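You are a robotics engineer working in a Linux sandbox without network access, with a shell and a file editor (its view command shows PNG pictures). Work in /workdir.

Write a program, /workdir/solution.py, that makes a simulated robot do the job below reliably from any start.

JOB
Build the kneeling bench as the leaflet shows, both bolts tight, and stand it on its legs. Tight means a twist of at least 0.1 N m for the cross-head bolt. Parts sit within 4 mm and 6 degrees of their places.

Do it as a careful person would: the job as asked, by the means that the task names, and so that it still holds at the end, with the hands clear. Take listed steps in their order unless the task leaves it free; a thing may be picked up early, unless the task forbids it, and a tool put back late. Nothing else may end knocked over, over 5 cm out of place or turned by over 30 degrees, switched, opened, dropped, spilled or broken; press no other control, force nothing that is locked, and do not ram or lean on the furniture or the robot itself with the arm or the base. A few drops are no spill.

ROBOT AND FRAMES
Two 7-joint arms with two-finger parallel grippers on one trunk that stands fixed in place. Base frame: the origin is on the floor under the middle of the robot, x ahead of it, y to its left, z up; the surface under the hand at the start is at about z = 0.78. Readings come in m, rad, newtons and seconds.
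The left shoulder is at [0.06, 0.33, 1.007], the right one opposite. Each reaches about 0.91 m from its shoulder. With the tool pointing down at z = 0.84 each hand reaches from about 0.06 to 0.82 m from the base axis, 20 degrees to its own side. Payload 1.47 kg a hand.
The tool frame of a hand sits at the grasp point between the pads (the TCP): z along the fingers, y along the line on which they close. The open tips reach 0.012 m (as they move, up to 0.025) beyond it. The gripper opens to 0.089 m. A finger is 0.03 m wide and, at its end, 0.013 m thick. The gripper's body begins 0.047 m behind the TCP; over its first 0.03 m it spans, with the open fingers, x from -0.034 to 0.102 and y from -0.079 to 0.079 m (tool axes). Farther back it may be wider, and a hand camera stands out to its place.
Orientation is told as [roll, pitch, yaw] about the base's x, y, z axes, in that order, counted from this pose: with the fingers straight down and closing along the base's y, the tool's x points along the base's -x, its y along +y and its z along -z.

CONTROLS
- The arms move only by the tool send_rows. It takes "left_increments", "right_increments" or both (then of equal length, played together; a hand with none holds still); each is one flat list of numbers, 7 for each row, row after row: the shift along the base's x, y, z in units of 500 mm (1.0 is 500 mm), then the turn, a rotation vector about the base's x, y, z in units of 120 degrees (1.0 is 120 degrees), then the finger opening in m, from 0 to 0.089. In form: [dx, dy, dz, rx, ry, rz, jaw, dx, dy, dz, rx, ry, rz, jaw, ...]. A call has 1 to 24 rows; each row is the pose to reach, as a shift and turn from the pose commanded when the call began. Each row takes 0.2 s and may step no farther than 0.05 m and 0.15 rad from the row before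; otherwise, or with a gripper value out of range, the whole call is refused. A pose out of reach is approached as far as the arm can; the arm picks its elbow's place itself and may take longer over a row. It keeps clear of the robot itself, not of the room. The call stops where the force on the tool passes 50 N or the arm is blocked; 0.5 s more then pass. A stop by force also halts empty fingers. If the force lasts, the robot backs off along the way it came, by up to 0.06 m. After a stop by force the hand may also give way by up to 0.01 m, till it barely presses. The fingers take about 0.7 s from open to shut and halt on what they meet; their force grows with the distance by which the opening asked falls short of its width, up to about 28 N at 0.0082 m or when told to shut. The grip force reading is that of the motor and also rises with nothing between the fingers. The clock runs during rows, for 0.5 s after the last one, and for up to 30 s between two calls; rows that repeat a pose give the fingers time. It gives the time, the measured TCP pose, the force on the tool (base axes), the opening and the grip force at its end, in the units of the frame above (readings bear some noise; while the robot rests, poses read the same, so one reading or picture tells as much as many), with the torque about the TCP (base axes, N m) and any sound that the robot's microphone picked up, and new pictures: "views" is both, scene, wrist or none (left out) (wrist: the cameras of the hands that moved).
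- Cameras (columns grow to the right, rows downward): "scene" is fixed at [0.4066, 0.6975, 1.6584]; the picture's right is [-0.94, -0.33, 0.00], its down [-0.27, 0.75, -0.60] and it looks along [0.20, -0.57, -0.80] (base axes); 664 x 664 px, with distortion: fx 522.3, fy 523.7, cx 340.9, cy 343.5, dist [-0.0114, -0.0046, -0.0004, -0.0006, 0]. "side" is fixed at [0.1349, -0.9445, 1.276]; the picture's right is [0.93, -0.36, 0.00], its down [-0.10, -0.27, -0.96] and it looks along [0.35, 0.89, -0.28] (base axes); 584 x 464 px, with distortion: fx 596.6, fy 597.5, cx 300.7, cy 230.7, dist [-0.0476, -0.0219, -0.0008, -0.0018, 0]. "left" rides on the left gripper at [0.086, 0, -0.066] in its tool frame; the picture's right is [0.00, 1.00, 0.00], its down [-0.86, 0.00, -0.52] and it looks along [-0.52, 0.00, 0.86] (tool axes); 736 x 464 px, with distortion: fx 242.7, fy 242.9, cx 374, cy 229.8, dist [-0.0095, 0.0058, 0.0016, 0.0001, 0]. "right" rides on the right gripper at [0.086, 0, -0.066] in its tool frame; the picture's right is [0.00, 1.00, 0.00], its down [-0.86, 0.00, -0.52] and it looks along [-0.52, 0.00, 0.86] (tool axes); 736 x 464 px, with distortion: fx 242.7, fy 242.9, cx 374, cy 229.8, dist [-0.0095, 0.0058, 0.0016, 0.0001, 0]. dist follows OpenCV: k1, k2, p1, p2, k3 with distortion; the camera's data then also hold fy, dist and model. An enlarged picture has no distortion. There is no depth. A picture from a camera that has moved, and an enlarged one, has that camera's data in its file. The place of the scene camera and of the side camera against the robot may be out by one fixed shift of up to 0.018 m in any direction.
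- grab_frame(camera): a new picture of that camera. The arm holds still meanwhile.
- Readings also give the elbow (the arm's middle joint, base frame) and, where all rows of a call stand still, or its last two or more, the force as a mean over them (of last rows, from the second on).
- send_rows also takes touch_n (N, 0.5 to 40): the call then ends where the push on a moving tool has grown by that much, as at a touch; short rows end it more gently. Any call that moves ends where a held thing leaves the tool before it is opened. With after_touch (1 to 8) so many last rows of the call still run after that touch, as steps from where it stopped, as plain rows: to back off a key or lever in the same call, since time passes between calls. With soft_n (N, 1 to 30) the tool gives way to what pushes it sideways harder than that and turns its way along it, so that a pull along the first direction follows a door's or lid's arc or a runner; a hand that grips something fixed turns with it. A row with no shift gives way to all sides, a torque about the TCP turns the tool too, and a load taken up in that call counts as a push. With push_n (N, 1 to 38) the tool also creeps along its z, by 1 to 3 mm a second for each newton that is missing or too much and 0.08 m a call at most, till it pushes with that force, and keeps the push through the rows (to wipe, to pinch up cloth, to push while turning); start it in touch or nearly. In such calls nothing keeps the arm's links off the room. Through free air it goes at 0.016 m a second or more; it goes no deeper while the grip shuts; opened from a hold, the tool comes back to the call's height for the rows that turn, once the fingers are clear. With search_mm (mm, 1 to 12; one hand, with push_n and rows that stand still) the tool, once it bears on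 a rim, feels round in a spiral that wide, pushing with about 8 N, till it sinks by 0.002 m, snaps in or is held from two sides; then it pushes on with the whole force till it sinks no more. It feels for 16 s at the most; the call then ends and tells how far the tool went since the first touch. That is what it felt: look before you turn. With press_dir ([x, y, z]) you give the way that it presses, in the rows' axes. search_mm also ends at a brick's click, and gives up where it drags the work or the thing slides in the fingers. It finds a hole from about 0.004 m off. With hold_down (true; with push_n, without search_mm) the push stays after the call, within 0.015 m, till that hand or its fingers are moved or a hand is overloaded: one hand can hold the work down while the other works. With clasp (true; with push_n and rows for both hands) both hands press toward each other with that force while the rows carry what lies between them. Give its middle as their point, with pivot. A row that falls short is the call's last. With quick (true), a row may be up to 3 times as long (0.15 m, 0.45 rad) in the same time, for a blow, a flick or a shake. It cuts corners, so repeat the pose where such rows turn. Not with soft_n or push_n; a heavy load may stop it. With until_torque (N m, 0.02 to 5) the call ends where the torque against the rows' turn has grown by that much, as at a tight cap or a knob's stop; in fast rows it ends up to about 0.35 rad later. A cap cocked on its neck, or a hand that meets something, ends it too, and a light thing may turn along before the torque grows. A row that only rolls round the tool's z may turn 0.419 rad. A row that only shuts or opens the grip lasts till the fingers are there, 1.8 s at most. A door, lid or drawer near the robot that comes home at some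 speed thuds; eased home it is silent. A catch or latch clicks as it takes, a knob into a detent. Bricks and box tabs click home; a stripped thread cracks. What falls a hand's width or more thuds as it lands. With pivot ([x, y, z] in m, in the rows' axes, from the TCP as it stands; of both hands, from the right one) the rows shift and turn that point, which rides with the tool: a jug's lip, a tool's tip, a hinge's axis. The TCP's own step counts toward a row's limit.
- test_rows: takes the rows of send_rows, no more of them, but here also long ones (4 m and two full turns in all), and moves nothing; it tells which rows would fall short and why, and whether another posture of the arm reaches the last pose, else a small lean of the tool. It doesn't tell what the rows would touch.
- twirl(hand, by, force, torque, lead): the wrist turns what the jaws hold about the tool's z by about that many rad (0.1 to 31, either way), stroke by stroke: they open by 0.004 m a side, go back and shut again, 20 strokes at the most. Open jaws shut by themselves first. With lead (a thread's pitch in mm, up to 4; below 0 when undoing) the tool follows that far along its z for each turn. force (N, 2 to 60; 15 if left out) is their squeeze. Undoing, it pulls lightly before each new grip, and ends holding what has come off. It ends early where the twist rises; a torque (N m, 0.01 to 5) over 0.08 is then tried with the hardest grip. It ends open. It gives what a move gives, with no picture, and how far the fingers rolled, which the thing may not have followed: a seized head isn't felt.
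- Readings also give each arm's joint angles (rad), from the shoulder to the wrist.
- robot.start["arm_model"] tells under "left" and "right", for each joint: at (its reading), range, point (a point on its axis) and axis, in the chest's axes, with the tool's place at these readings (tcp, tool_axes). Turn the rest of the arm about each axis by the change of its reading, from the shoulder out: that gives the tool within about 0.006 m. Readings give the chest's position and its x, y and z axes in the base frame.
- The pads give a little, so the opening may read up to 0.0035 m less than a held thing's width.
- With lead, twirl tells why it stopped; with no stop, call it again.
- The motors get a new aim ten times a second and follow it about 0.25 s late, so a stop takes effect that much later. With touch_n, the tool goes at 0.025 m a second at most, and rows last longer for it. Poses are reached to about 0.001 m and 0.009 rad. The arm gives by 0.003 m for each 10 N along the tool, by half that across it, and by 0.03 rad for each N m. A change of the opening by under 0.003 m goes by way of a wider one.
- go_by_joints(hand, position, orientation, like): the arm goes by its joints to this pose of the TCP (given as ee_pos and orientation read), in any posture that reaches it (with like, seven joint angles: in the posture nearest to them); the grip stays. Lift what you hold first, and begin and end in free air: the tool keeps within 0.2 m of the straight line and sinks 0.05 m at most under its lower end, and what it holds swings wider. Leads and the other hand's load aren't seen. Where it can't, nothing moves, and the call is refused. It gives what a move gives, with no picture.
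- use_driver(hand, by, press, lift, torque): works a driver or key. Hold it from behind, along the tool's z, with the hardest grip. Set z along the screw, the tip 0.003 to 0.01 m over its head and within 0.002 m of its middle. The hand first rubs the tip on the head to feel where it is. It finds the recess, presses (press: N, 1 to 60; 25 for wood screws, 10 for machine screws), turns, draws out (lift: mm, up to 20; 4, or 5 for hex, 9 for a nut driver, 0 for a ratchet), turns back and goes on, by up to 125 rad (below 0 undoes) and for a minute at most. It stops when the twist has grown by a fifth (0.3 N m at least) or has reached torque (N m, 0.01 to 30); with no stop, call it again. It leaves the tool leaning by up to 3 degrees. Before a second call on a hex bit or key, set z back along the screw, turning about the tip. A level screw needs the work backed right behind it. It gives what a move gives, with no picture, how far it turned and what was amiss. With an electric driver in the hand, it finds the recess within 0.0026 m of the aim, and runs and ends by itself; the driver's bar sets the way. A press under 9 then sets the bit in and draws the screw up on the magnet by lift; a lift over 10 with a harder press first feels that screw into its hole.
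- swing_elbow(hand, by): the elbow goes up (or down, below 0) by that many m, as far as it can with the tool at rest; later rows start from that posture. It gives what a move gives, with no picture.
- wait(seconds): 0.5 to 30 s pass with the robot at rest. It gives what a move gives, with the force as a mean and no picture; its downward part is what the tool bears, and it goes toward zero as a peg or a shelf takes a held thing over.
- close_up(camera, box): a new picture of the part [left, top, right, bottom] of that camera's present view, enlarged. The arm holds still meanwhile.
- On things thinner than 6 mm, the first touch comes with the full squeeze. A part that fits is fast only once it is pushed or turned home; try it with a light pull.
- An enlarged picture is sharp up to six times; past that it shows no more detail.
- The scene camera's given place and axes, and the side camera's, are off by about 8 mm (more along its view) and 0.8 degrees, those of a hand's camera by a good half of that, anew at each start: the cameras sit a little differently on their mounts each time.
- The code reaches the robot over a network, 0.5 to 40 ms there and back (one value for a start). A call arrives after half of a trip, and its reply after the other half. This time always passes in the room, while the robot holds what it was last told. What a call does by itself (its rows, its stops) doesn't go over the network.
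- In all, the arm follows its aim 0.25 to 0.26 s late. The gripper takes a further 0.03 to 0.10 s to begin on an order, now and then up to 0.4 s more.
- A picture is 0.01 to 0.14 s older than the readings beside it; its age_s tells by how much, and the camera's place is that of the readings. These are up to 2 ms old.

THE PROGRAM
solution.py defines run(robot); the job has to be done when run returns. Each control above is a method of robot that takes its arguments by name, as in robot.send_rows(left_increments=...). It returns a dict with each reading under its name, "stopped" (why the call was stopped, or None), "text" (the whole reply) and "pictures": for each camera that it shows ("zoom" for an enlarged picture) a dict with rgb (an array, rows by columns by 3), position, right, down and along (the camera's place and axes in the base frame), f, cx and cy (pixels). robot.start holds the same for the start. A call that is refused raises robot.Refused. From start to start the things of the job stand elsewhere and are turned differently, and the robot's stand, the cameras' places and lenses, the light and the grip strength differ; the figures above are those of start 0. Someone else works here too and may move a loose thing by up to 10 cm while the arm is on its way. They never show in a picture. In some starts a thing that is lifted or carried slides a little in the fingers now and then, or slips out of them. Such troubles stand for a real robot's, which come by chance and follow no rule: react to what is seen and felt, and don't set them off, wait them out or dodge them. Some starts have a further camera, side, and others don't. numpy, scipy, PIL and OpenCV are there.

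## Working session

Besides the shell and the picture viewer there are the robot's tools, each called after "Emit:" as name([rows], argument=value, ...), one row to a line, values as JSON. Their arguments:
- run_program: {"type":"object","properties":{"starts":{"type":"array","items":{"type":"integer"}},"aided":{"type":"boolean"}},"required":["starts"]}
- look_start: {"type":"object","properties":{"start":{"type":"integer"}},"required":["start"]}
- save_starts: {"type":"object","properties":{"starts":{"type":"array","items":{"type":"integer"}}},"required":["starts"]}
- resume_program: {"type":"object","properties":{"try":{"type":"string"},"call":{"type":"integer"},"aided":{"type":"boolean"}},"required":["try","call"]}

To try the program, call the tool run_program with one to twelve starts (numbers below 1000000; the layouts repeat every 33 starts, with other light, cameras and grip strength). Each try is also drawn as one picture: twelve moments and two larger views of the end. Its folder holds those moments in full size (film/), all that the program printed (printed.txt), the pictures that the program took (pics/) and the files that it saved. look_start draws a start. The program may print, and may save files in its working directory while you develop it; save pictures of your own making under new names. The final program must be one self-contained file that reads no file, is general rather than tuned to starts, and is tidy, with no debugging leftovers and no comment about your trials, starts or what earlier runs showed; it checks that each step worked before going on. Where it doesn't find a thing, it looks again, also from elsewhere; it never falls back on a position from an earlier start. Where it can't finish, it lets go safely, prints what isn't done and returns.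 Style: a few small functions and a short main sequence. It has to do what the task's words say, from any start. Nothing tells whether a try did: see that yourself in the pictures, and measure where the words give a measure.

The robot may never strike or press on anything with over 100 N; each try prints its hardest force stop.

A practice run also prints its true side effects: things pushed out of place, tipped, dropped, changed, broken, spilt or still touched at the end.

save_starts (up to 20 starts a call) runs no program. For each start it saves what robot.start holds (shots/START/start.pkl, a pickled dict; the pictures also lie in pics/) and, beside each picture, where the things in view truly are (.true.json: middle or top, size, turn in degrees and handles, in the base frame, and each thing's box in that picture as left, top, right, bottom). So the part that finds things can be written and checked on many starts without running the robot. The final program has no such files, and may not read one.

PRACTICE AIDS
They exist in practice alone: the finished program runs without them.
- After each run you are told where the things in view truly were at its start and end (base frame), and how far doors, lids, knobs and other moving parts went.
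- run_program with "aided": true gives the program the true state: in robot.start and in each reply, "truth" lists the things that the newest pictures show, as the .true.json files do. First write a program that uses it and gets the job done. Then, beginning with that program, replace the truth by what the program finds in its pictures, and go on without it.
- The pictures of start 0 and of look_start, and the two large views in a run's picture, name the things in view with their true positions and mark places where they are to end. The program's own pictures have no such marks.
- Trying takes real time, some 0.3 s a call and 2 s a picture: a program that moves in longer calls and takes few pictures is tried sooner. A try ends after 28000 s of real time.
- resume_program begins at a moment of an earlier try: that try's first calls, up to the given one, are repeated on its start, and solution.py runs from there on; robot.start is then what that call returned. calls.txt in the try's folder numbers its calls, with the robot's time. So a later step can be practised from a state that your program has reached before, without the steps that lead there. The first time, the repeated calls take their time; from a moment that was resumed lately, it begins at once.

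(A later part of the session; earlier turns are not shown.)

Emit:
run_program(starts=[85,104,108], aided=true)

```text
start 85: the program ran to its end; ended at 733 s after 507 calls; force stops 0; side effects: kb tools pz is still touched; picture: runs/046_start85/film.png
truly, at the start (base frame, m): bench seat middle [0.461, -0.333, 0.79], turned -138.0 degrees; bench leg middle [0.702, -0.371, 0.881], turned -134.0 degrees; bench leg middle [0.653, -0.421, 0.881], turned 46.0 degrees; locking bar middle [0.776, -0.216, 0.789], turned -42.0 degrees; cross-head bolt middle [0.719, -0.24, 0.799], turned 141.0 degrees; cross-head bolt middle [0.692, -0.261, 0.799], turned 35.0 degrees; leg holder middle [0.66, -0.414, 0.795], turned -134.0 degrees; flaxseed eye pillow middle [0.319, -0.778, 0.792]; rolled green yoga mat middle [0.663, -0.787, 0.841]
truly, at the end (base frame, m): bench seat middle [0.46, -0.331, 0.79], turned -138.0 degrees; bench leg middle [0.341, -0.438, 0.875], turned -138.0 degrees; bench leg middle [0.58, -0.224, 0.875], turned -138.0 degrees; locking bar middle [0.46, -0.332, 0.819], turned 42.0 degrees; cross-head bolt middle [0.524, -0.274, 0.818], turned 62.0 degrees; cross-head bolt middle [0.397, -0.387, 0.814], turned -60.0 degrees; cross screwdriver middle [0.809, -0.104, 0.97], turned -74.0 degrees; electric cross screwdriver middle [0.751, -0.047, 0.939], turned -54.0 degrees; way bar (green end pushed in: it drives in; red: o middle [0.747, -0.05, 0.888], slid to 0.005 (shut -0.005, open 0.005); electric cross screwdriver shaft middle [0.751, -0.046, 0.835], turned to -0.0 degrees (shut 0.0, open 360.0); tool block middle [0.776, -0.08, 0.815], turned -54.0 degrees; leg holder middle [0.66, -0.414, 0.795], turned -134.0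 degrees; left prop table drawer middle [0.82, -0.342, 0.663], slid to 0.0 (shut 0.0, open 0.705)
truly, parts that move: way bar (green end pushed in: it drives in; red: o slides from -5 (shut) to 5 (open) mm: 5 at the start, 5 to 5 on the way, 5 at the end; electric cross screwdriver shaft turns from 0 (shut) to 360 (open) degrees: 0 at the start, 0 to 0 on the way, -0 at the end; left prop table drawer slides from 0 (shut) to 705 (open) mm: 0 at the start, 0 to 0 on the way, 0 at the end
#43 bit driver moved 12.8 err [ 0.4 -3.3  0.4] yaw 60.8/123.0 tilt 4.3/2 q [0.25] max 0.25
#44 bolt driver moved 12.8 err [ 0.4 -3.3  0.4] yaw 60.8/123.0 tilt 4.3/2 q [] max 0
#50 bolt bolt moved 0.0 err [-0.1  0.1  3.7] yaw 41.4/-60.0 tilt 0.0/0 q [] max 0
Trouble with tightening the bolts: the place for the driver's tip is not to be seen
#60 bolt bolt moved 0.0 err [-0.1  0.1  3.7] yaw 41.4/-60.0 tilt 0.0/0 q [] max 0
Trouble with tightening the bolts: the place for the driver's tip is not to be seen
#69 bit driver moved 13.2 err [ 1.  -4.  -0.6] yaw 61.7/105.0 tilt 3.9/2 q [0.28] max 0.28
#70 bolt bolt moved 0.0 err [-0.1  0.1  3.7] yaw 41.4/-60.0 tilt 0.0/0 q [] max 0
#70 bolt driver moved 13.2 err [ 1.  -4.  -0.6] yaw 61.7/105.0 tilt 3.9/2 q [] max 0
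Trouble with tightening the bolts: the place for the driver's tip is not to be seen
Trouble with tightening the bolts: the place for the driver's tip is not to be seen
FAIL Abort() ['print_']
sim 733 real 1414

start 104: the program ran to its end; ended at 951 s after 637 calls; force stops 0; side effects: none; picture: runs/046_start104/film.png
truly, at the start (base frame, m): bench seat middle [0.368, 0.051, 0.79], turned -90.0 degrees; bench leg middle [0.595, 0.137, 0.881], turned -87.0 degrees; bench leg middle [0.599, 0.067, 0.881], turned 93.0 degrees; locking bar middle [0.678, 0.356, 0.789], turned 34.0 degrees; cross-head bolt middle [0.474, 0.227, 0.799], turned 85.0 degrees; cross-head bolt middle [0.598, -0.045, 0.799], turned 46.0 degrees; electric cross screwdriver middle [0.339, 0.35, 0.939], turned 2.0 degrees; cross screwdriver middle [0.42, 0.354, 0.881], turned 2.0 degrees; way bar (green end pushed in: it drives in; red: o middle [0.338, 0.345, 0.888], slid to 0.005 (shut -0.005, open 0.005); electric cross screwdriver shaft middle [0.337, 0.35, 0.835], turned to 0.7 degrees (shut 0.0, open 360.0); flaxseed eye pillow middle [0.576, -0.425, 0.792]; tool block middle [0.379, 0.352, 0.815], turned 2.0 degrees; cork yoga block middle [0.77, -0.45, 0.818], turned -2.0 degrees; rolled green yoga mat middle [0.825, -0.188, 0.841]
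truly, at the end (base frame, m): bench seat middle [0.367, 0.051, 0.941], turned -90.0 degrees; bench leg middle [0.355, 0.212, 0.857], turned -90.0 degrees; bench leg middle [0.356, -0.109, 0.857], turned -90.0 degrees; locking bar middle [0.363, 0.051, 0.913], turned 90.0 degrees; cross-head bolt middle [0.364, -0.034, 0.919], turned -86.0 degrees; electric cross screwdriver middle [0.338, 0.35, 0.939], turned 2.0 degrees; way bar (green end pushed in: it drives in; red: o middle [0.338, 0.345, 0.888], slid to 0.005 (shut -0.005, open 0.005); cross screwdriver middle [0.42, 0.355, 0.881], turned -4.0 degrees; electric cross screwdriver shaft middle [0.337, 0.35, 0.835], turned to 0.7 degrees (shut 0.0, open 360.0); tool block middle [0.379, 0.352, 0.815], turned 2.0 degrees
truly, parts that move: way bar (green end pushed in: it drives in; red: o slides from -5 (shut) to 5 (open) mm: 5 at the start, 5 to 5 on the way, 5 at the end; electric cross screwdriver shaft turns from 0 (shut) to 360 (open) degrees: 0.7 at the start, 0.7 to 0.7 on the way, 0.7 at the end
#44 held driver moved 2.6 err [2.  0.1 2.9] yaw 10.0/3.0 tilt 0.2/1 q [0.62, 0.62] max 0.66
#46 held driver moved 0.6 err [2.4 1.7 3.3] yaw 44.8/38.0 tilt 1.1/1 q [0.66, 0.67] max 0.68
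#47 bit driver moved 10.9 err [2.3 2.5 2.9] yaw 44.8/38.0 tilt 0.6/1 q [0.51] max 0.51
#48 bolt driver moved 10.9 err [2.3 2.5 2.9] yaw 44.8/38.0 tilt 0.6/1 q [] max 0
#49 held driver moved 3.6 err [ 0.2 -2.4  3.2] yaw -98.6/-98.0 tilt 0.6/2 q [0.46, 0.66] max 0.69
#50 bit driver moved 12.5 err [-0.3 -3.7  2.6] yaw -98.4/-98.0 tilt 0.5/2 q [0.46] max 0.46
#51 bolt driver moved 12.5 err [-0.3 -3.7  2.6] yaw -98.4/-98.0 tilt 0.5/2 q [] max 0
#52 held driver moved 1.6 err [-0.1 -2.3  2.9] yaw -98.4/-98.0 tilt 0.2/2 q [0.58, 0.61] max 0.7
#55 bit driver moved 12.6 err [2.  1.7 2.5] yaw 45.2/45.0 tilt 0.6/2 q [0.56] max 0.56
#56 bolt driver moved 12.6 err [2.  1.7 2.5] yaw 45.2/45.0 tilt 0.6/2 q [] max 0
#58 bit driver moved 11.4 err [-1.9 -1.4  2.6] yaw -134.7/-135.0 tilt 1.6/1 q [0.32] max 0.32
#59 bolt bolt moved 4.4 err [ 1.9  0.1 -3.9] yaw 90.1/45.0 tilt 0.0/0 q [] max 0
#59 bolt driver moved 11.4 err [-1.9 -1.4  2.6] yaw -134.7/-135.0 tilt 1.6/1 q [] max 0
#60 held driver moved 3.0 err [ 0.1 -2.5  2.4] yaw -88.8/-88.0 tilt 0.6/1 q [0.47, 0.62] max 0.64
#61 bit driver moved 11.1 err [ 0.2 -1.6  2.7] yaw -88.8/-88.0 tilt 0.3/1 q [0.25] max 0.25
#62 bolt driver moved 11.1 err [ 0.2 -1.6  2.7] yaw -88.8/-88.0 tilt 0.3/1 q [] max 0
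#65 bit driver moved 10.5 err [3.2 0.1 2. ] yaw -4.7/-4.0 tilt 1.4/2 q [0.51] max 0.51
The bench is built, its bolts are tight and it stands on its legs.
sim 951 real 1764

start 108: the program ran to its end; ended at 1245 s after 849 calls; force stops 0; side effects: none; picture: runs/046_start108/film.png
truly, at the start (base frame, m): bench seat middle [0.435, 0.109, 0.79], turned -92.0 degrees; bench leg middle [0.641, 0.19, 0.881], turned -91.0 degrees; bench leg middle [0.639, 0.12, 0.881], turned 89.0 degrees; locking bar middle [0.715, 0.422, 0.789], turned 129.0 degrees; cross-head bolt middle [0.555, 0.252, 0.799], turned 156.0 degrees; cross-head bolt middle [0.616, -0.02, 0.799], turned 49.0 degrees; electric cross screwdriver middle [0.436, 0.403, 0.939], turned 35.0 degrees; way bar (green end pushed in: it drives in; red: o middle [0.439, 0.399, 0.888], slid to 0.005 (shut -0.005, open 0.005); cross screwdriver middle [0.504, 0.451, 0.881], turned 35.0 degrees; electric cross screwdriver shaft middle [0.436, 0.403, 0.835], turned to 0.0 degrees (shut 0.0, open 360.0); tool block middle [0.47, 0.428, 0.815], turned 35.0 degrees; leg holder middle [0.64, 0.13, 0.795], turned -91.0 degrees
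truly, at the end (base frame, m): bench seat middle [0.422, 0.113, 0.941], turned -88.0 degrees; bench leg middle [0.404, 0.272, 0.857], turned -88.0 degrees; bench leg middle [0.417, -0.047, 0.857], turned -88.0 degrees; locking bar middle [0.417, 0.113, 0.913], turned -88.0 degrees; cross-head bolt middle [0.416, 0.198, 0.919], turned 67.0 degrees; electric cross screwdriver middle [0.434, 0.401, 0.939], turned 35.0 degrees; way bar (green end pushed in: it drives in; red: o middle [0.437, 0.398, 0.888], slid to 0.005 (shut -0.005, open 0.005); cross screwdriver middle [0.504, 0.449, 0.881], turned 39.0 degrees; electric cross screwdriver shaft middle [0.434, 0.402, 0.835], turned to 0.0 degrees (shut 0.0, open 360.0); tool block middle [0.469, 0.427, 0.815], turned 35.0 degrees
truly, parts that move: way bar (green end pushed in: it drives in; red: o slides from -5 (shut) to 5 (open) mm: 5 at the start, 5 to 5 on the way, 5 at the end; electric cross screwdriver shaft turns from 0 (shut) to 360 (open) degrees: 0 at the start, 0 to 0 on the way, 0 at the end; left prop table drawer slides from 0 (shut) to 705 (open) mm: 0 at the start, 0 to 0 on the way, 0 at the end
0.7
#65 bit driver moved 8.4 err [-2.5 -4.8  5.4] yaw -120.5/-121.0 tilt 6.2/9 q [0.43] max 0.43
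#66 bolt bolt moved 11.3 err [14.4  1.6 -5.3] yaw 88.2/115.0 tilt 0.0/0 q [] max 0
#66 bolt driver moved 8.4 err [-2.5 -4.8  5.4] yaw -120.5/-121.0 tilt 6.2/9 q [] max 0
#67 held driver moved 2.9 err [-0.6 -2.9  4.1] yaw -120.3/-120.0 tilt 1.3/3 q [0.54, 0.56] max 0.69
#68 bit driver moved 9.1 err [-2.8 -4.1  4.1] yaw -120.2/-120.0 tilt 0.6/3 q [0.29] max 0.29
#69 bolt bolt moved 0.0 err [14.4  1.6 -5.3] yaw 88.2/115.0 tilt 0.0/0 q [] max 0
#69 bolt driver moved 9.1 err [-2.8 -4.1  4.1] yaw -120.2/-120.0 tilt 0.6/3 q [] max 0
Trouble with tightening the bolts: the place for the driver's tip is not to be seen
#70 held driver moved 2.4 err [-1.6 -2.   4. ] yaw -120.2/-120.0 tilt 1.8/3 q [0.55, 0.55] max 0.7
#71 held driver moved 3.5 err [2.7 1.6 5. ] yaw 23.9/24.0 tilt 0.1/4 q [0.56, 0.68] max 0.69
#72 bit driver moved 10.3 err [4.8 2.7 4.4] yaw 24.3/24.0 tilt 1.6/4 q [0.57] max 0.57
#76 stays seat moved 0.0 err [16.5 -1.8  0. ] yaw 88.2/-88.0 tilt 0.0/0 q [0.26, 0.56] max 0.56
#81 bit driver moved 12.1 err [1.2 1.8 2.2] yaw 78.7/64.0 tilt 0.8/0 q [0.52] max 0.52
#82 bolt bolt moved 8.9 err [ 0.1 -1.3 -4.4] yaw 91.9/115.0 tilt 0.0/0 q [] max 0
#82 bolt driver moved 12.1 err [1.2 1.8 2.2] yaw 78.7/64.0 tilt 0.8/0 q [] max 0
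#83 held driver moved 1.4 err [-1.1 -2.   3.5] yaw -101.0/-101.0 tilt 2.6/0 q [0.6, 0.61] max 0.69
#84 bit driver moved 11.1 err [-1.  -3.7  7.2] yaw -101.0/-101.0 tilt 1.0/0 q [0.31] max 0.31
#85 bolt driver moved 11.1 err [-1.  -3.7  7.2] yaw -101.0/-101.0 tilt 1.0/0 q [] max 0
#86 held driver moved 6.5 err [2.  0.7 3.1] yaw 23.7/24.0 tilt 0.2/2 q [0.49, 0.64] max 0.7
#87 bit driver moved 9.8 err [3.2 1.3 3.1] yaw 23.7/24.0 tilt 0.6/1 q [0.51] max 0.51
#88 bolt bolt moved 5.6 err [-1.3 -0.8 -5.8] yaw 91.9/118.0 tilt 0.0/0 q [] max 0
#88 bolt driver moved 9.8 err [3.2 1.3 3.1] yaw 23.7/24.0 tilt 0.6/1 q [] max 0
#89 held driver moved 1.2 err [2.3 0.9 3.8] yaw 23.7/24.0 tilt 0.9/2 q [0.57, 0.64] max 0.69
#90 held driver moved 0.6 err [1.8 1.6 3.2] yaw 39.2/39.0 tilt 0.6/2 q [0.65, 0.67] max 0.68
#91 bit driver moved 7.6 err [4.3 2.4 3.9] yaw 39.1/39.0 tilt 2.6/2 q [0.36] max 0.36
#92 sight driver moved 5.1 err [-1.4 -3.1  0. ] yaw 38.8/39.0 tilt 0.0/2 q [0.47] max 0.47
#94 sight seat moved 2.3 err [-0.5  2.4 -0.4] yaw 92.1/-88.0 tilt 95.9/96 q [0.55] max 0.55
The bench is built, its bolts are tight and it stands on its legs.
sim 1245 real 2425
```

```bash
cd /workdir; awk '/#38 inspect/,0' runs/046_start85/log.txt | cut -c1-230 | head -120
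```

```text
260 340.5 #38 inspect bolt moved 1.0 err [0.1 0.1 0. ] yaw 41.4/-61.0 tilt 0.0/0 q [0.64, 0.57] max 0.64 fitted
260 340.5 #38 inspect bolt moved 1.4 err [0.8 0.6 0. ] yaw 41.2/62.0 tilt 0.0/0 q [0.64, 0.57] max 0.64 fitted
260 340.5 #38 inspect seat moved 1.4 err [0.5 0.1 0. ] yaw 41.6/-138.0 tilt 0.0/0 q [0.64, 0.57] max 0.64 
264 347.6 #39 sight driver moved 2.4 err [-1.1 -0.4  0. ] yaw -117.8/-54.0 tilt 0.0/1 q [0.63] max 0.63 
267 353.3      r {'touch_n': 6} [0.7984, -0.115, 0.9556] F [-0.6, -0.2, 0.3] M [-0.05, -0.03, 0.01] jaw 0.0437
269 354.9 close_on right driver [ 0.7984 -0.1154  0.9525] lean 0.70 roll -2.2 q7 1.9 jaw 0.0277
272 357.6 #40 held driver moved 0.2 err [-1.  -1.1 -0.1] yaw -118.0/-55.0 tilt 1.3/1 q [0.68, 0.68] max 0.71 
276 368.7 #41 stays seat moved 0.0 err [0.5 0.1 0. ] yaw 41.6/-138.0 tilt 0.0/0 q [0.5, 0.51] max 0.51 
278 368.7 #42 held driver moved 0.2 err [ 0.6  0.3 -0.8] yaw 59.9/123.0 tilt 1.2/2 q [0.62, 0.64] max 0.65 
284 373.1 #43 bit driver moved 12.8 err [ 0.4 -3.3  0.4] yaw 60.8/123.0 tilt 4.3/2 q [0.25] max 0.25 
284 373.1 #44 bolt bolt moved 1.5 err [ 0.2 -0.2  1.4] yaw 41.4/-61.0 tilt 0.0/0 q [] max 0 fitted
284 373.1 #44 bolt driver moved 12.8 err [ 0.4 -3.3  0.4] yaw 60.8/123.0 tilt 4.3/2 q [] max 0 
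287 377.9      r {'touch_n': 3} [0.3957, -0.3897, 0.9941] F [0.1, 0.0, 0.1] M [0.0, 0.02, 0.0] jaw 0.0276 stopped in row 11 (right hand): touch; the commanded pose no
288 387.2      r {'push_n': 12, 'until_torque': 0.12} [0.3999, -0.3843, 0.9938] F [2.0, 0.4, 10.3] M [0.01, -0.36, 0.06] jaw 0.0276
289 388.9      r {'push_n': 12, 'until_torque': 0.12} [0.3987, -0.3862, 0.9941] F [2.4, 0.3, 9.3] M [-0.03, -0.36, 0.03] jaw 0.0276
290 388.9 STROKE 3.14 False yaw -121 tip [  0.5  -0.9 -11.6] M [-0.03 -0.36  0.03] F [2.4 0.3 9.3] bolt [0.397, -0.387, 0.818] -61.0 0 drv err [-0.4  2.8  0.4] yaw -120.4/-59.0 tilt 0.1/6 jaw 0.0276
295 397.9      r {'touch_n': 3} [0.396, -0.3886, 0.9942] F [-0.5, 0.2, 0.3] M [-0.02, 0.02, 0.02] jaw 0.0276 stopped in row 3 (right hand): touch; the commanded pose now
296 406.0      r {'push_n': 12, 'until_torque': 0.12} [0.3999, -0.385, 0.9939] F [0.8, 1.2, 10.4] M [0.05, -0.31, 0.06] jaw 0.027
297 407.7      r {'push_n': 12, 'until_torque': 0.12} [0.4, -0.3862, 0.9941] F [3.3, -0.8, 10.3] M [-0.25, -0.43, 0.03] jaw 0.027
298 407.7 STROKE 3.14 False yaw -121 tip [  1.4  -1.1 -11.6] M [-0.25 -0.43  0.03] F [ 3.3 -0.8 10.3] bolt [0.397, -0.387, 0.818] -61.0 0 drv err [-0.3  2.7  0.4] yaw -120.1/-59.0 tilt 0.1/6 jaw 0.027
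302 416.0      r {'touch_n': 3} [0.396, -0.3893, 0.9944] F [-1.6, 0.5, 1.0] M [0.01, -0.01, -0.01] jaw 0.027 stopped in row 3 (right hand): touch; the commanded pose now
303 425.7      r {'push_n': 12, 'until_torque': 0.12} [0.4004, -0.3842, 0.9938] F [1.7, 1.5, 10.4] M [0.2, -0.45, 0.06] jaw 0.027
304 427.4      r {'push_n': 12, 'until_torque': 0.12} [0.4, -0.3872, 0.9942] F [2.8, -0.3, 10.2] M [-0.17, -0.28, 0.03] jaw 0.027
305 427.4 STROKE 3.14 False yaw -121 tip [  0.8  -2.2 -11.4] M [-0.17 -0.28  0.03] F [ 2.8 -0.3 10.2] bolt [0.397, -0.387, 0.818] -61.0 0 drv err [-0.5  2.7  0.5] yaw -120.1/-59.0 tilt 0.2/6 jaw 0.027
311 437.1      r {'touch_n': 3} [0.3958, -0.391, 0.9943] F [0.1, 0.0, -1.0] M [-0.04, 0.01, 0.02] jaw 0.027 stopped in row 3 (right hand): touch; the commanded pose now
312 445.6      r {'push_n': 12, 'until_torque': 0.12} [0.4004, -0.3846, 0.994] F [1.3, 2.8, 11.2] M [0.24, -0.24, 0.01] jaw 0.0277
313 447.3      r {'push_n': 12, 'until_torque': 0.12} [0.3991, -0.3877, 0.9943] F [2.1, -1.2, 10.6] M [-0.2, -0.35, 0.05] jaw 0.0277
314 447.3 STROKE 3.14 False yaw -120 tip [  0.5  -3.  -11.3] M [-0.2  -0.35  0.05] F [ 2.1 -1.2 10.6] bolt [0.397, -0.387, 0.818] -61.0 0 drv err [-0.2  3.   0.6] yaw -120.0/-60.0 tilt 0.2/6 jaw 0.0277
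318 455.6      r {'touch_n': 3} [0.3961, -0.3893, 0.9945] F [-1.0, 0.0, -0.2] M [0.04, 0.03, -0.01] jaw 0.0272 stopped in row 3 (right hand): touch; the commanded pose now
319 464.5      r {'push_n': 12, 'until_torque': 0.12} [0.399, -0.3854, 0.9941] F [1.8, 1.4, 12.0] M [0.06, -0.41, 0.06] jaw 0.0272
320 466.2      r {'push_n': 12, 'until_torque': 0.12} [0.3972, -0.3865, 0.9942] F [2.6, 0.5, 12.9] M [-0.25, -0.34, 0.05] jaw 0.0272
321 466.2 STROKE 3.14 False yaw -121 tip [ -0.3  -1.7 -11.5] M [-0.25 -0.34  0.05] F [ 2.6  0.5 12.9] bolt [0.397, -0.387, 0.818] -61.0 0 drv err [-0.6  3.3  0.5] yaw -120.3/-60.0 tilt 0.3/6 jaw 0.0272
323 468.7 screw right [ 0.3944 -0.3839  1.0361] lean 0.60 roll -1.4 q7 1.4 jaw 0.0272
325 468.7 #45 held driver moved 4.3 err [-2.1 -0.1  0.7] yaw -120.3/-60.0 tilt 4.6/6 q [0.51, 0.56] max 0.64 
331 473.0 #46 bit driver moved 9.7 err [-1.  -1.5  0.4] yaw -121.4/-60.0 tilt 4.7/6 q [0.5] max 0.5 
331 473.0 #47 bolt bolt moved 1.8 err [-0.1  0.1 -0.3] yaw 41.4/-61.0 tilt 0.0/0 q [] max 0 fitted
331 473.0 #47 bolt driver moved 9.7 err [-1.  -1.5  0.4] yaw -121.4/-60.0 tilt 4.7/6 q [] max 0 
335 483.3      r {'touch_n': 3} [0.3961, -0.387, 1.0017] F [0.2, 0.8, 0.6] M [0.01, 0.02, 0.0] jaw 0.0272 stopped in row 11 (right hand): touch; the commanded pose no
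336 488.6      r {'push_n': 12, 'until_torque': 0.12} [0.3979, -0.3876, 1.0013] F [-1.0, 0.9, 10.3] M [0.25, 0.13, -0.02] jaw 0.0272
337 490.3      r {'push_n': 12, 'until_torque': 0.12} [0.3976, -0.3878, 1.0012] F [-0.8, 0.7, 10.3] M [0.23, 0.1, 0.04] jaw 0.0272
338 490.3 STROKE 3.14 False yaw -121 tip [ 0.1 -1.  -2.8] M [0.23 0.1  0.04] F [-0.8  0.7 10.3] bolt [0.397, -0.387, 0.818] 118.0 0 drv err [-1.  -1.4  0.5] yaw -120.9/-60.0 tilt 0.3/1 jaw 0.0272
343 499.4      r {'touch_n': 3} [0.3965, -0.3877, 1.0012] F [0.5, 0.2, 0.0] M [-0.01, 0.06, -0.02] jaw 0.0272 stopped in row 4 (right hand): touch; the commanded pose now
344 504.7      r {'push_n': 12, 'until_torque': 0.12} [0.3966, -0.3873, 1.0007] F [-0.4, 1.1, 10.0] M [0.11, 0.12, 0.0] jaw 0.0272
345 506.4      r {'push_n': 12, 'until_torque': 0.12} [0.3967, -0.3865, 1.0008] F [-0.8, 0.0, 11.7] M [0.07, 0.03, 0.02] jaw 0.0272
346 506.4 STROKE 3.14 False yaw -120 tip [ 0.2 -1.2 -3.2] M [0.07 0.03 0.02] F [-0.8  0.  11.7] bolt [0.397, -0.387, 0.817] -62.0 0 drv err [-0.5 -1.8  0.1] yaw -120.5/-59.0 tilt 0.4/1 jaw 0.0272
351 515.5      r {'touch_n': 3} [0.3955, -0.3881, 1.002] F [-0.6, -0.1, -0.2] M [0.02, 0.03, 0.0] jaw 0.0272 stopped in row 4 (right hand): touch; the commanded pose now
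352 520.8      r {'push_n': 12, 'until_torque': 0.12} [0.398, -0.3863, 1.0004] F [-2.2, 0.4, 10.3] M [0.03, 0.22, 0.0] jaw 0.0272
353 522.5      r {'push_n': 12, 'until_torque': 0.12} [0.3973, -0.3873, 1.0004] F [-0.8, 0.6, 11.1] M [0.09, 0.07, -0.01] jaw 0.0272
354 522.5 STROKE 3.14 False yaw -120 tip [ 0.3 -1.2 -3.6] M [ 0.09  0.07 -0.01] F [-0.8  0.6 11.1] bolt [0.397, -0.387, 0.817] 120.0 0 drv err [-0.  -1.2  0.7] yaw -120.5/-60.0 tilt 0.2/1 jaw 0.0272
359 531.6      r {'touch_n': 3} [0.397, -0.3884, 1.0018] F [-0.4, -0.3, 0.8] M [-0.05, 0.01, 0.0] jaw 0.0272 stopped in row 4 (right hand): touch; the commanded pose now
360 536.9      r {'push_n': 12, 'until_torque': 0.12} [0.3973, -0.3862, 1.0] F [-2.3, 0.1, 10.3] M [-0.01, 0.23, -0.01] jaw 0.0272
361 538.6      r {'push_n': 12, 'until_torque': 0.12} [0.3957, -0.3867, 0.9999] F [-0.5, 1.9, 11.5] M [0.33, 0.1, 0.0] jaw 0.0272
362 538.6 STROKE 3.14 False yaw -120 tip [ 0.5 -0.8 -4.1] M [0.33 0.1  0.  ] F [-0.5  1.9 11.5] bolt [0.397, -0.387, 0.816] -60.0 0 drv err [-0.9 -1.7  0.2] yaw -120.5/-60.0 tilt 0.8/1 jaw 0.0272
367 547.8      r {'touch_n': 3} [0.3962, -0.3875, 1.0021] F [0.1, 0.3, -0.2] M [-0.01, 0.02, 0.02] jaw 0.0272 stopped in row 3 (right hand): touch; the commanded pose now
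368 553.1      r {'push_n': 12, 'until_torque': 0.12} [0.399, -0.3864, 0.9995] F [-1.8, 1.6, 10.3] M [0.11, 0.23, -0.03] jaw 0.0272
369 555.0      r {'push_n': 12, 'until_torque': 0.12} [0.3989, -0.3873, 0.9995] F [-1.6, 0.2, 11.3] M [0.06, 0.24, -0.01] jaw 0.0272
370 555.0 STROKE 3.14 False yaw -121 tip [ 1.  -0.8 -4.5] M [ 0.06  0.24 -0.01] F [-1.6  0.2 11.3] bolt [0.397, -0.387, 0.816] 120.0 0 drv err [ 0.1 -1.1  0.8] yaw -121.0/-60.0 tilt 0.2/1 jaw 0.0272
376 564.7      r {'touch_n': 3} [0.3957, -0.389, 1.0017] F [-0.1, -0.2, 0.1] M [0.03, 0.03, 0.0] jaw 0.0272 stopped in row 3 (right hand): touch; the commanded pose now
377 570.0      r {'push_n': 12, 'until_torque': 0.12} [0.3978, -0.3856, 0.9989] F [-2.0, 1.2, 12.3] M [0.09, 0.42, 0.0] jaw 0.0272
378 571.7      r {'push_n': 12, 'until_torque': 0.12} [0.3994, -0.3855, 0.9988] F [-2.1, 2.2, 11.5] M [0.36, 0.37, 0.04] jaw 0.0272
379 571.7 STROKE 3.14 False yaw -120 tip [ 1.  -0.3 -5.2] M [0.36 0.37 0.04] F [-2.1  2.2 11.5] bolt [0.397, -0.387, 0.815] -59.0 0 drv err [-0.5 -0.8  0.1] yaw -120.1/-59.0 tilt 0.4/2 jaw 0.0272
384 580.6      r {'touch_n': 3} [0.3963, -0.3876, 1.0017] F [-0.4, 0.3, -1.0] M [-0.03, -0.02, 0.02] jaw 0.0272 stopped in row 3 (right hand): touch; the commanded pose now
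385 585.9      r {'push_n': 12, 'until_torque': 0.12} [0.3983, -0.3865, 0.9985] F [-0.7, 1.6, 9.6] M [0.3, 0.09, -0.02] jaw 0.0272
386 587.6      r {'push_n': 12, 'until_torque': 0.12} [0.3981, -0.3869, 0.9985] F [-1.6, 2.0, 11.4] M [0.32, 0.07, 0.0] jaw 0.0272
387 587.6 STROKE 3.14 False yaw -121 tip [ 1.4 -0.1 -5.5] M [0.32 0.07 0.  ] F [-1.6  2.  11.4] bolt [0.397, -0.387, 0.815] 121.0 0 drv err [-0.1 -0.6  0.8] yaw -120.8/-60.0 tilt 0.4/1 jaw 0.0272
393 597.2      r {'touch_n': 3} [0.3954, -0.3877, 1.0015] F [-0.8, 0.1, -0.7] M [-0.06, -0.01, -0.04] jaw 0.0272 stopped in row 3 (right hand): touch; the commanded pose now
394 602.5      r {'push_n': 12, 'until_torque': 0.12} [0.3978, -0.3863, 1.001] F [-0.5, 0.5, 11.7] M [0.02, 0.03, 0.04] jaw 0.0272
395 604.2      r {'push_n': 12, 'until_torque': 0.12} [0.3974, -0.3864, 1.0007] F [-0.3, -0.2, 11.5] M [-0.15, 0.04, 0.02] jaw 0.0272
396 604.2 STROKE 3.14 False yaw -120 tip [ 0.9 -1.5 -3.3] M [-0.15  0.04  0.02] F [-0.3 -0.2 11.5] bolt [0.397, -0.387, 0.814] -59.0 0 drv err [ 0.3 -0.9 -0. ] yaw -120.1/-60.0 tilt 0.5/1 jaw 0.0272
398 606.5 screw right [ 0.3967 -0.3833  1.0347] lean 0.69 roll -1.4 q7 1.4 jaw 0.0272
400 606.5 #48 held driver moved 0.7 err [0.1 0.2 0.4] yaw -119.8/-59.0 tilt 1.9/1 q [0.66, 0.66] max 0.68 
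406 610.8 #49 bit driver moved 6.9 err [-0.8 -2.3  0.4] yaw -119.6/-59.0 tilt 0.5/1 q [0.52] max 0.52 
406 610.8 #50 bolt bolt moved 0.0 err [-0.1  0.1  3.7] yaw 41.4/-60.0 tilt 0.0/0 q [] max 0 fitted
406 610.8 #50 bolt driver moved 6.9 err [-0.8 -2.3  0.4] yaw -119.6/-59.0 tilt 0.5/1 q [] max 0 
406 610.8 drive right bolt [ 0.4021 -0.3759  1.0356] lean 0.69 roll -1.4 q7 1.4 jaw 0.0272
406 610.8 PRINT Trouble with tightening the bolts: the place for the driver's tip is not to be seen
406 610.8 ['run', 'tighten', 'drive', 'sight_bolt', 'meeting']
406 610.8 back_away left [0.3003 0.4199 1.15  ] lean 0.01 roll 0.6 q7 0.7 jaw 0.0888
406 610.8 back_away right [ 0.4021 -0.3759  1.0356] lean 0.69 roll -1.4 q7 1.4 jaw 0.0272
406 610.8 recover
408 610.8 #51 held driver moved 2.7 err [ 0.4 -0.  -0.4] yaw -119.6/-59.0 tilt 2.7/1 q [0.56, 0.56] max 0.68 
413 619.6 #52 held driver moved 0.5 err [-0.4 -0.6 -0.4] yaw -117.7/-57.0 tilt 0.2/4 q [0.65, 0.69] max 0.7 
419 624.0 #53 bit driver moved 6.3 err [-1.  -2.5  0.2] yaw -117.5/-57.0 tilt 2.2/4 q [0.49] max 0.49 
420 626.5      r {'touch_n': 7.0} [0.8022, -0.1103, 1.0216] F [0.0, -0.6, 0.1] M [-0.02, -0.02, -0.02] jaw 0.0272
423 629.7      r {'touch_n': 3.5} [0.8017, -0.1103, 1.0106] F [0.9, -0.3, -0.7] M [-0.06, -0.05, 0.01] jaw 0.0272
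424 633.0      r {'touch_n': 5} [0.8017, -0.1109, 0.9532] F [0.5, -2.4, 0.3] M [-0.22, -0.19, 0.01] jaw 0.0272
424 633.0 insert right [ 0.8017 -0.1109  0.9532] lean 0.67 roll -2.2 q7 1.9 jaw 0.0272
426 635.6 let_go right [ 0.8017 -0.1099  1.0278] lean 0.68 roll -2.2 q7 2.0 jaw 0.0444
428 635.6 #54 sight driver moved 0.9 err [-0.1 -0.2  0. ] yaw -117.8/-58.0 tilt 0.0/2 q [0.65] max 0.65 
428 635.6 put_driver_back
431 637.3 #55 sight driver moved 0.3 err [-0.4 -0.1  0. ] yaw -117.8/-58.0 tilt 0.0/2 q [0.66] max 0.66 
432 641.5      r {'touch_n': 6} [0.7998, -0.1137, 0.9552] F [0.0, 0.3, -0.3] M [-0.01, 0.03, 0.0] jaw 0.0444
434 643.1 close_on right driver [ 0.8006 -0.1141  0.9529] lean 0.70 roll -2.2 q7 1.9 jaw 0.027
437 645.8 #56 held driver moved 0.0 err [-0.2 -0.5 -0.4] yaw -117.9/-58.0 tilt 0.1/2 q [0.72, 0.72] max 0.72 
441 656.5 #57 stays seat moved 0.0 err [0.5 1.1 0. ] yaw 41.6/-138.0 tilt 0.0/0 q [0.48, 0.5] max 0.5 
443 656.5 #58 held driver moved 0.0 err [0.4 0.1 0.5] yaw 60.1/120.0 tilt 0.0/2 q [0.63, 0.64] max 0.64 
449 660.9 #59 bit driver moved 10.5 err [-1.8  0.5  0.5] yaw 58.9/120.0 tilt 1.5/2 q [0.31] max 0.31 
449 660.9 #60 bolt bolt moved 0.0 err [-0.1  0.1  3.7] yaw 41.4/-60.0 tilt 0.0/0 q [] max 0 fitted
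449 660.9 #60 bolt driver moved 10.5 err [-1.8  0.5  0.5] yaw 58.9/120.0 tilt 1.5/2 q [] max 0 
449 660.9 drive right bolt [ 0.3925 -0.3941  1.0344] lean 0.70 roll 0.8 q7 -0.8 jaw 0.027
449 660.9 PRINT Trouble with tightening the bolts: the place for the driver's tip is not to be seen
449 660.9 ['run', 'tighten', 'drive', 'sight_bolt', 'meeting']
449 660.9 back_away left [0.3007 0.4198 1.1499] lean 0.01 roll 0.6 q7 0.7 jaw 0.0888
449 660.9 back_away right [ 0.3925 -0.3941  1.0344] lean 0.70 roll 0.8 q7 -0.8 jaw 0.027
449 660.9 recover
451 660.9 #61 held driver moved 0.0 err [-1.8  0.5 -0.5] yaw 58.9/120.0 tilt 1.5/2 q [0.65, 0.64] max 0.65 
458 673.7 #62 held driver moved 0.0 err [ 1.4 -1.   0.3] yaw -132.7/-72.0 tilt 0.2/3 q [0.69, 0.69] max 0.7 
464 677.9 #63 bit driver moved 6.2 err [-1.4 -1.7  0.1] yaw -131.5/-72.0 tilt 2.1/3 q [0.45] max 0.45 
465 680.5      r {'touch_n': 7.0} [0.8002, -0.1122, 1.0201] F [0.7, -1.4, -0.6] M [0.01, -0.02, 0.02] jaw 0.027
466 683.0      r {'touch_n': 3.5} [0.801, -0.112, 1.0085] F [0.4, -1.0, -0.8] M [-0.22, 0.04, 0.0] jaw 0.027
467 686.3      r {'touch_n': 5} [0.8003, -0.1131, 0.9535] F [-0.7, -3.2, 0.5] M [-0.37, 0.1, -0.01] jaw 0.027
467 686.3 insert right [ 0.8003 -0.1131  0.9535] lean 0.70 roll -2.5 q7 2.1 jaw 0.027
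469 689.6 let_go right [ 0.8007 -0.1122  1.0274] lean 0.71 roll -2.5 q7 2.2 jaw 0.0446
471 689.6 #64 sight driver moved 1.0 err [-1.4  0.3  0. ] yaw -132.8/-73.0 tilt 0.0/2 q [0.63] max 0.63 
471 689.6 put_driver_back
474 691.6 #65 sight driver moved 0.5 err [-1.1 -0.1  0. ] yaw -117.8/-73.0 tilt 0.0/2 q [0.61] max 0.61 
475 695.9      r {'touch_n': 6} [0.8013, -0.1133, 0.9559] F [0.4, -0.6, 0.3] M [-0.01, 0.03, 0.03] jaw 0.0446
478 698.2 close_on right driver [ 0.8008 -0.1129  0.952 ] lean 0.70 roll -2.2 q7 1.9 jaw 0.0302
481 700.9 #66 held driver moved 0.8 err [-0.2 -0.7 -0. ] yaw -118.0/-73.0 tilt 0.6/2 q [0.65, 0.67] max 0.68 
485 711.7 #67 stays seat moved 0.0 err [0.5 1.1 0. ] yaw 41.6/-138.0 tilt 0.0/0 q [0.49, 0.49] max 0.49 
```

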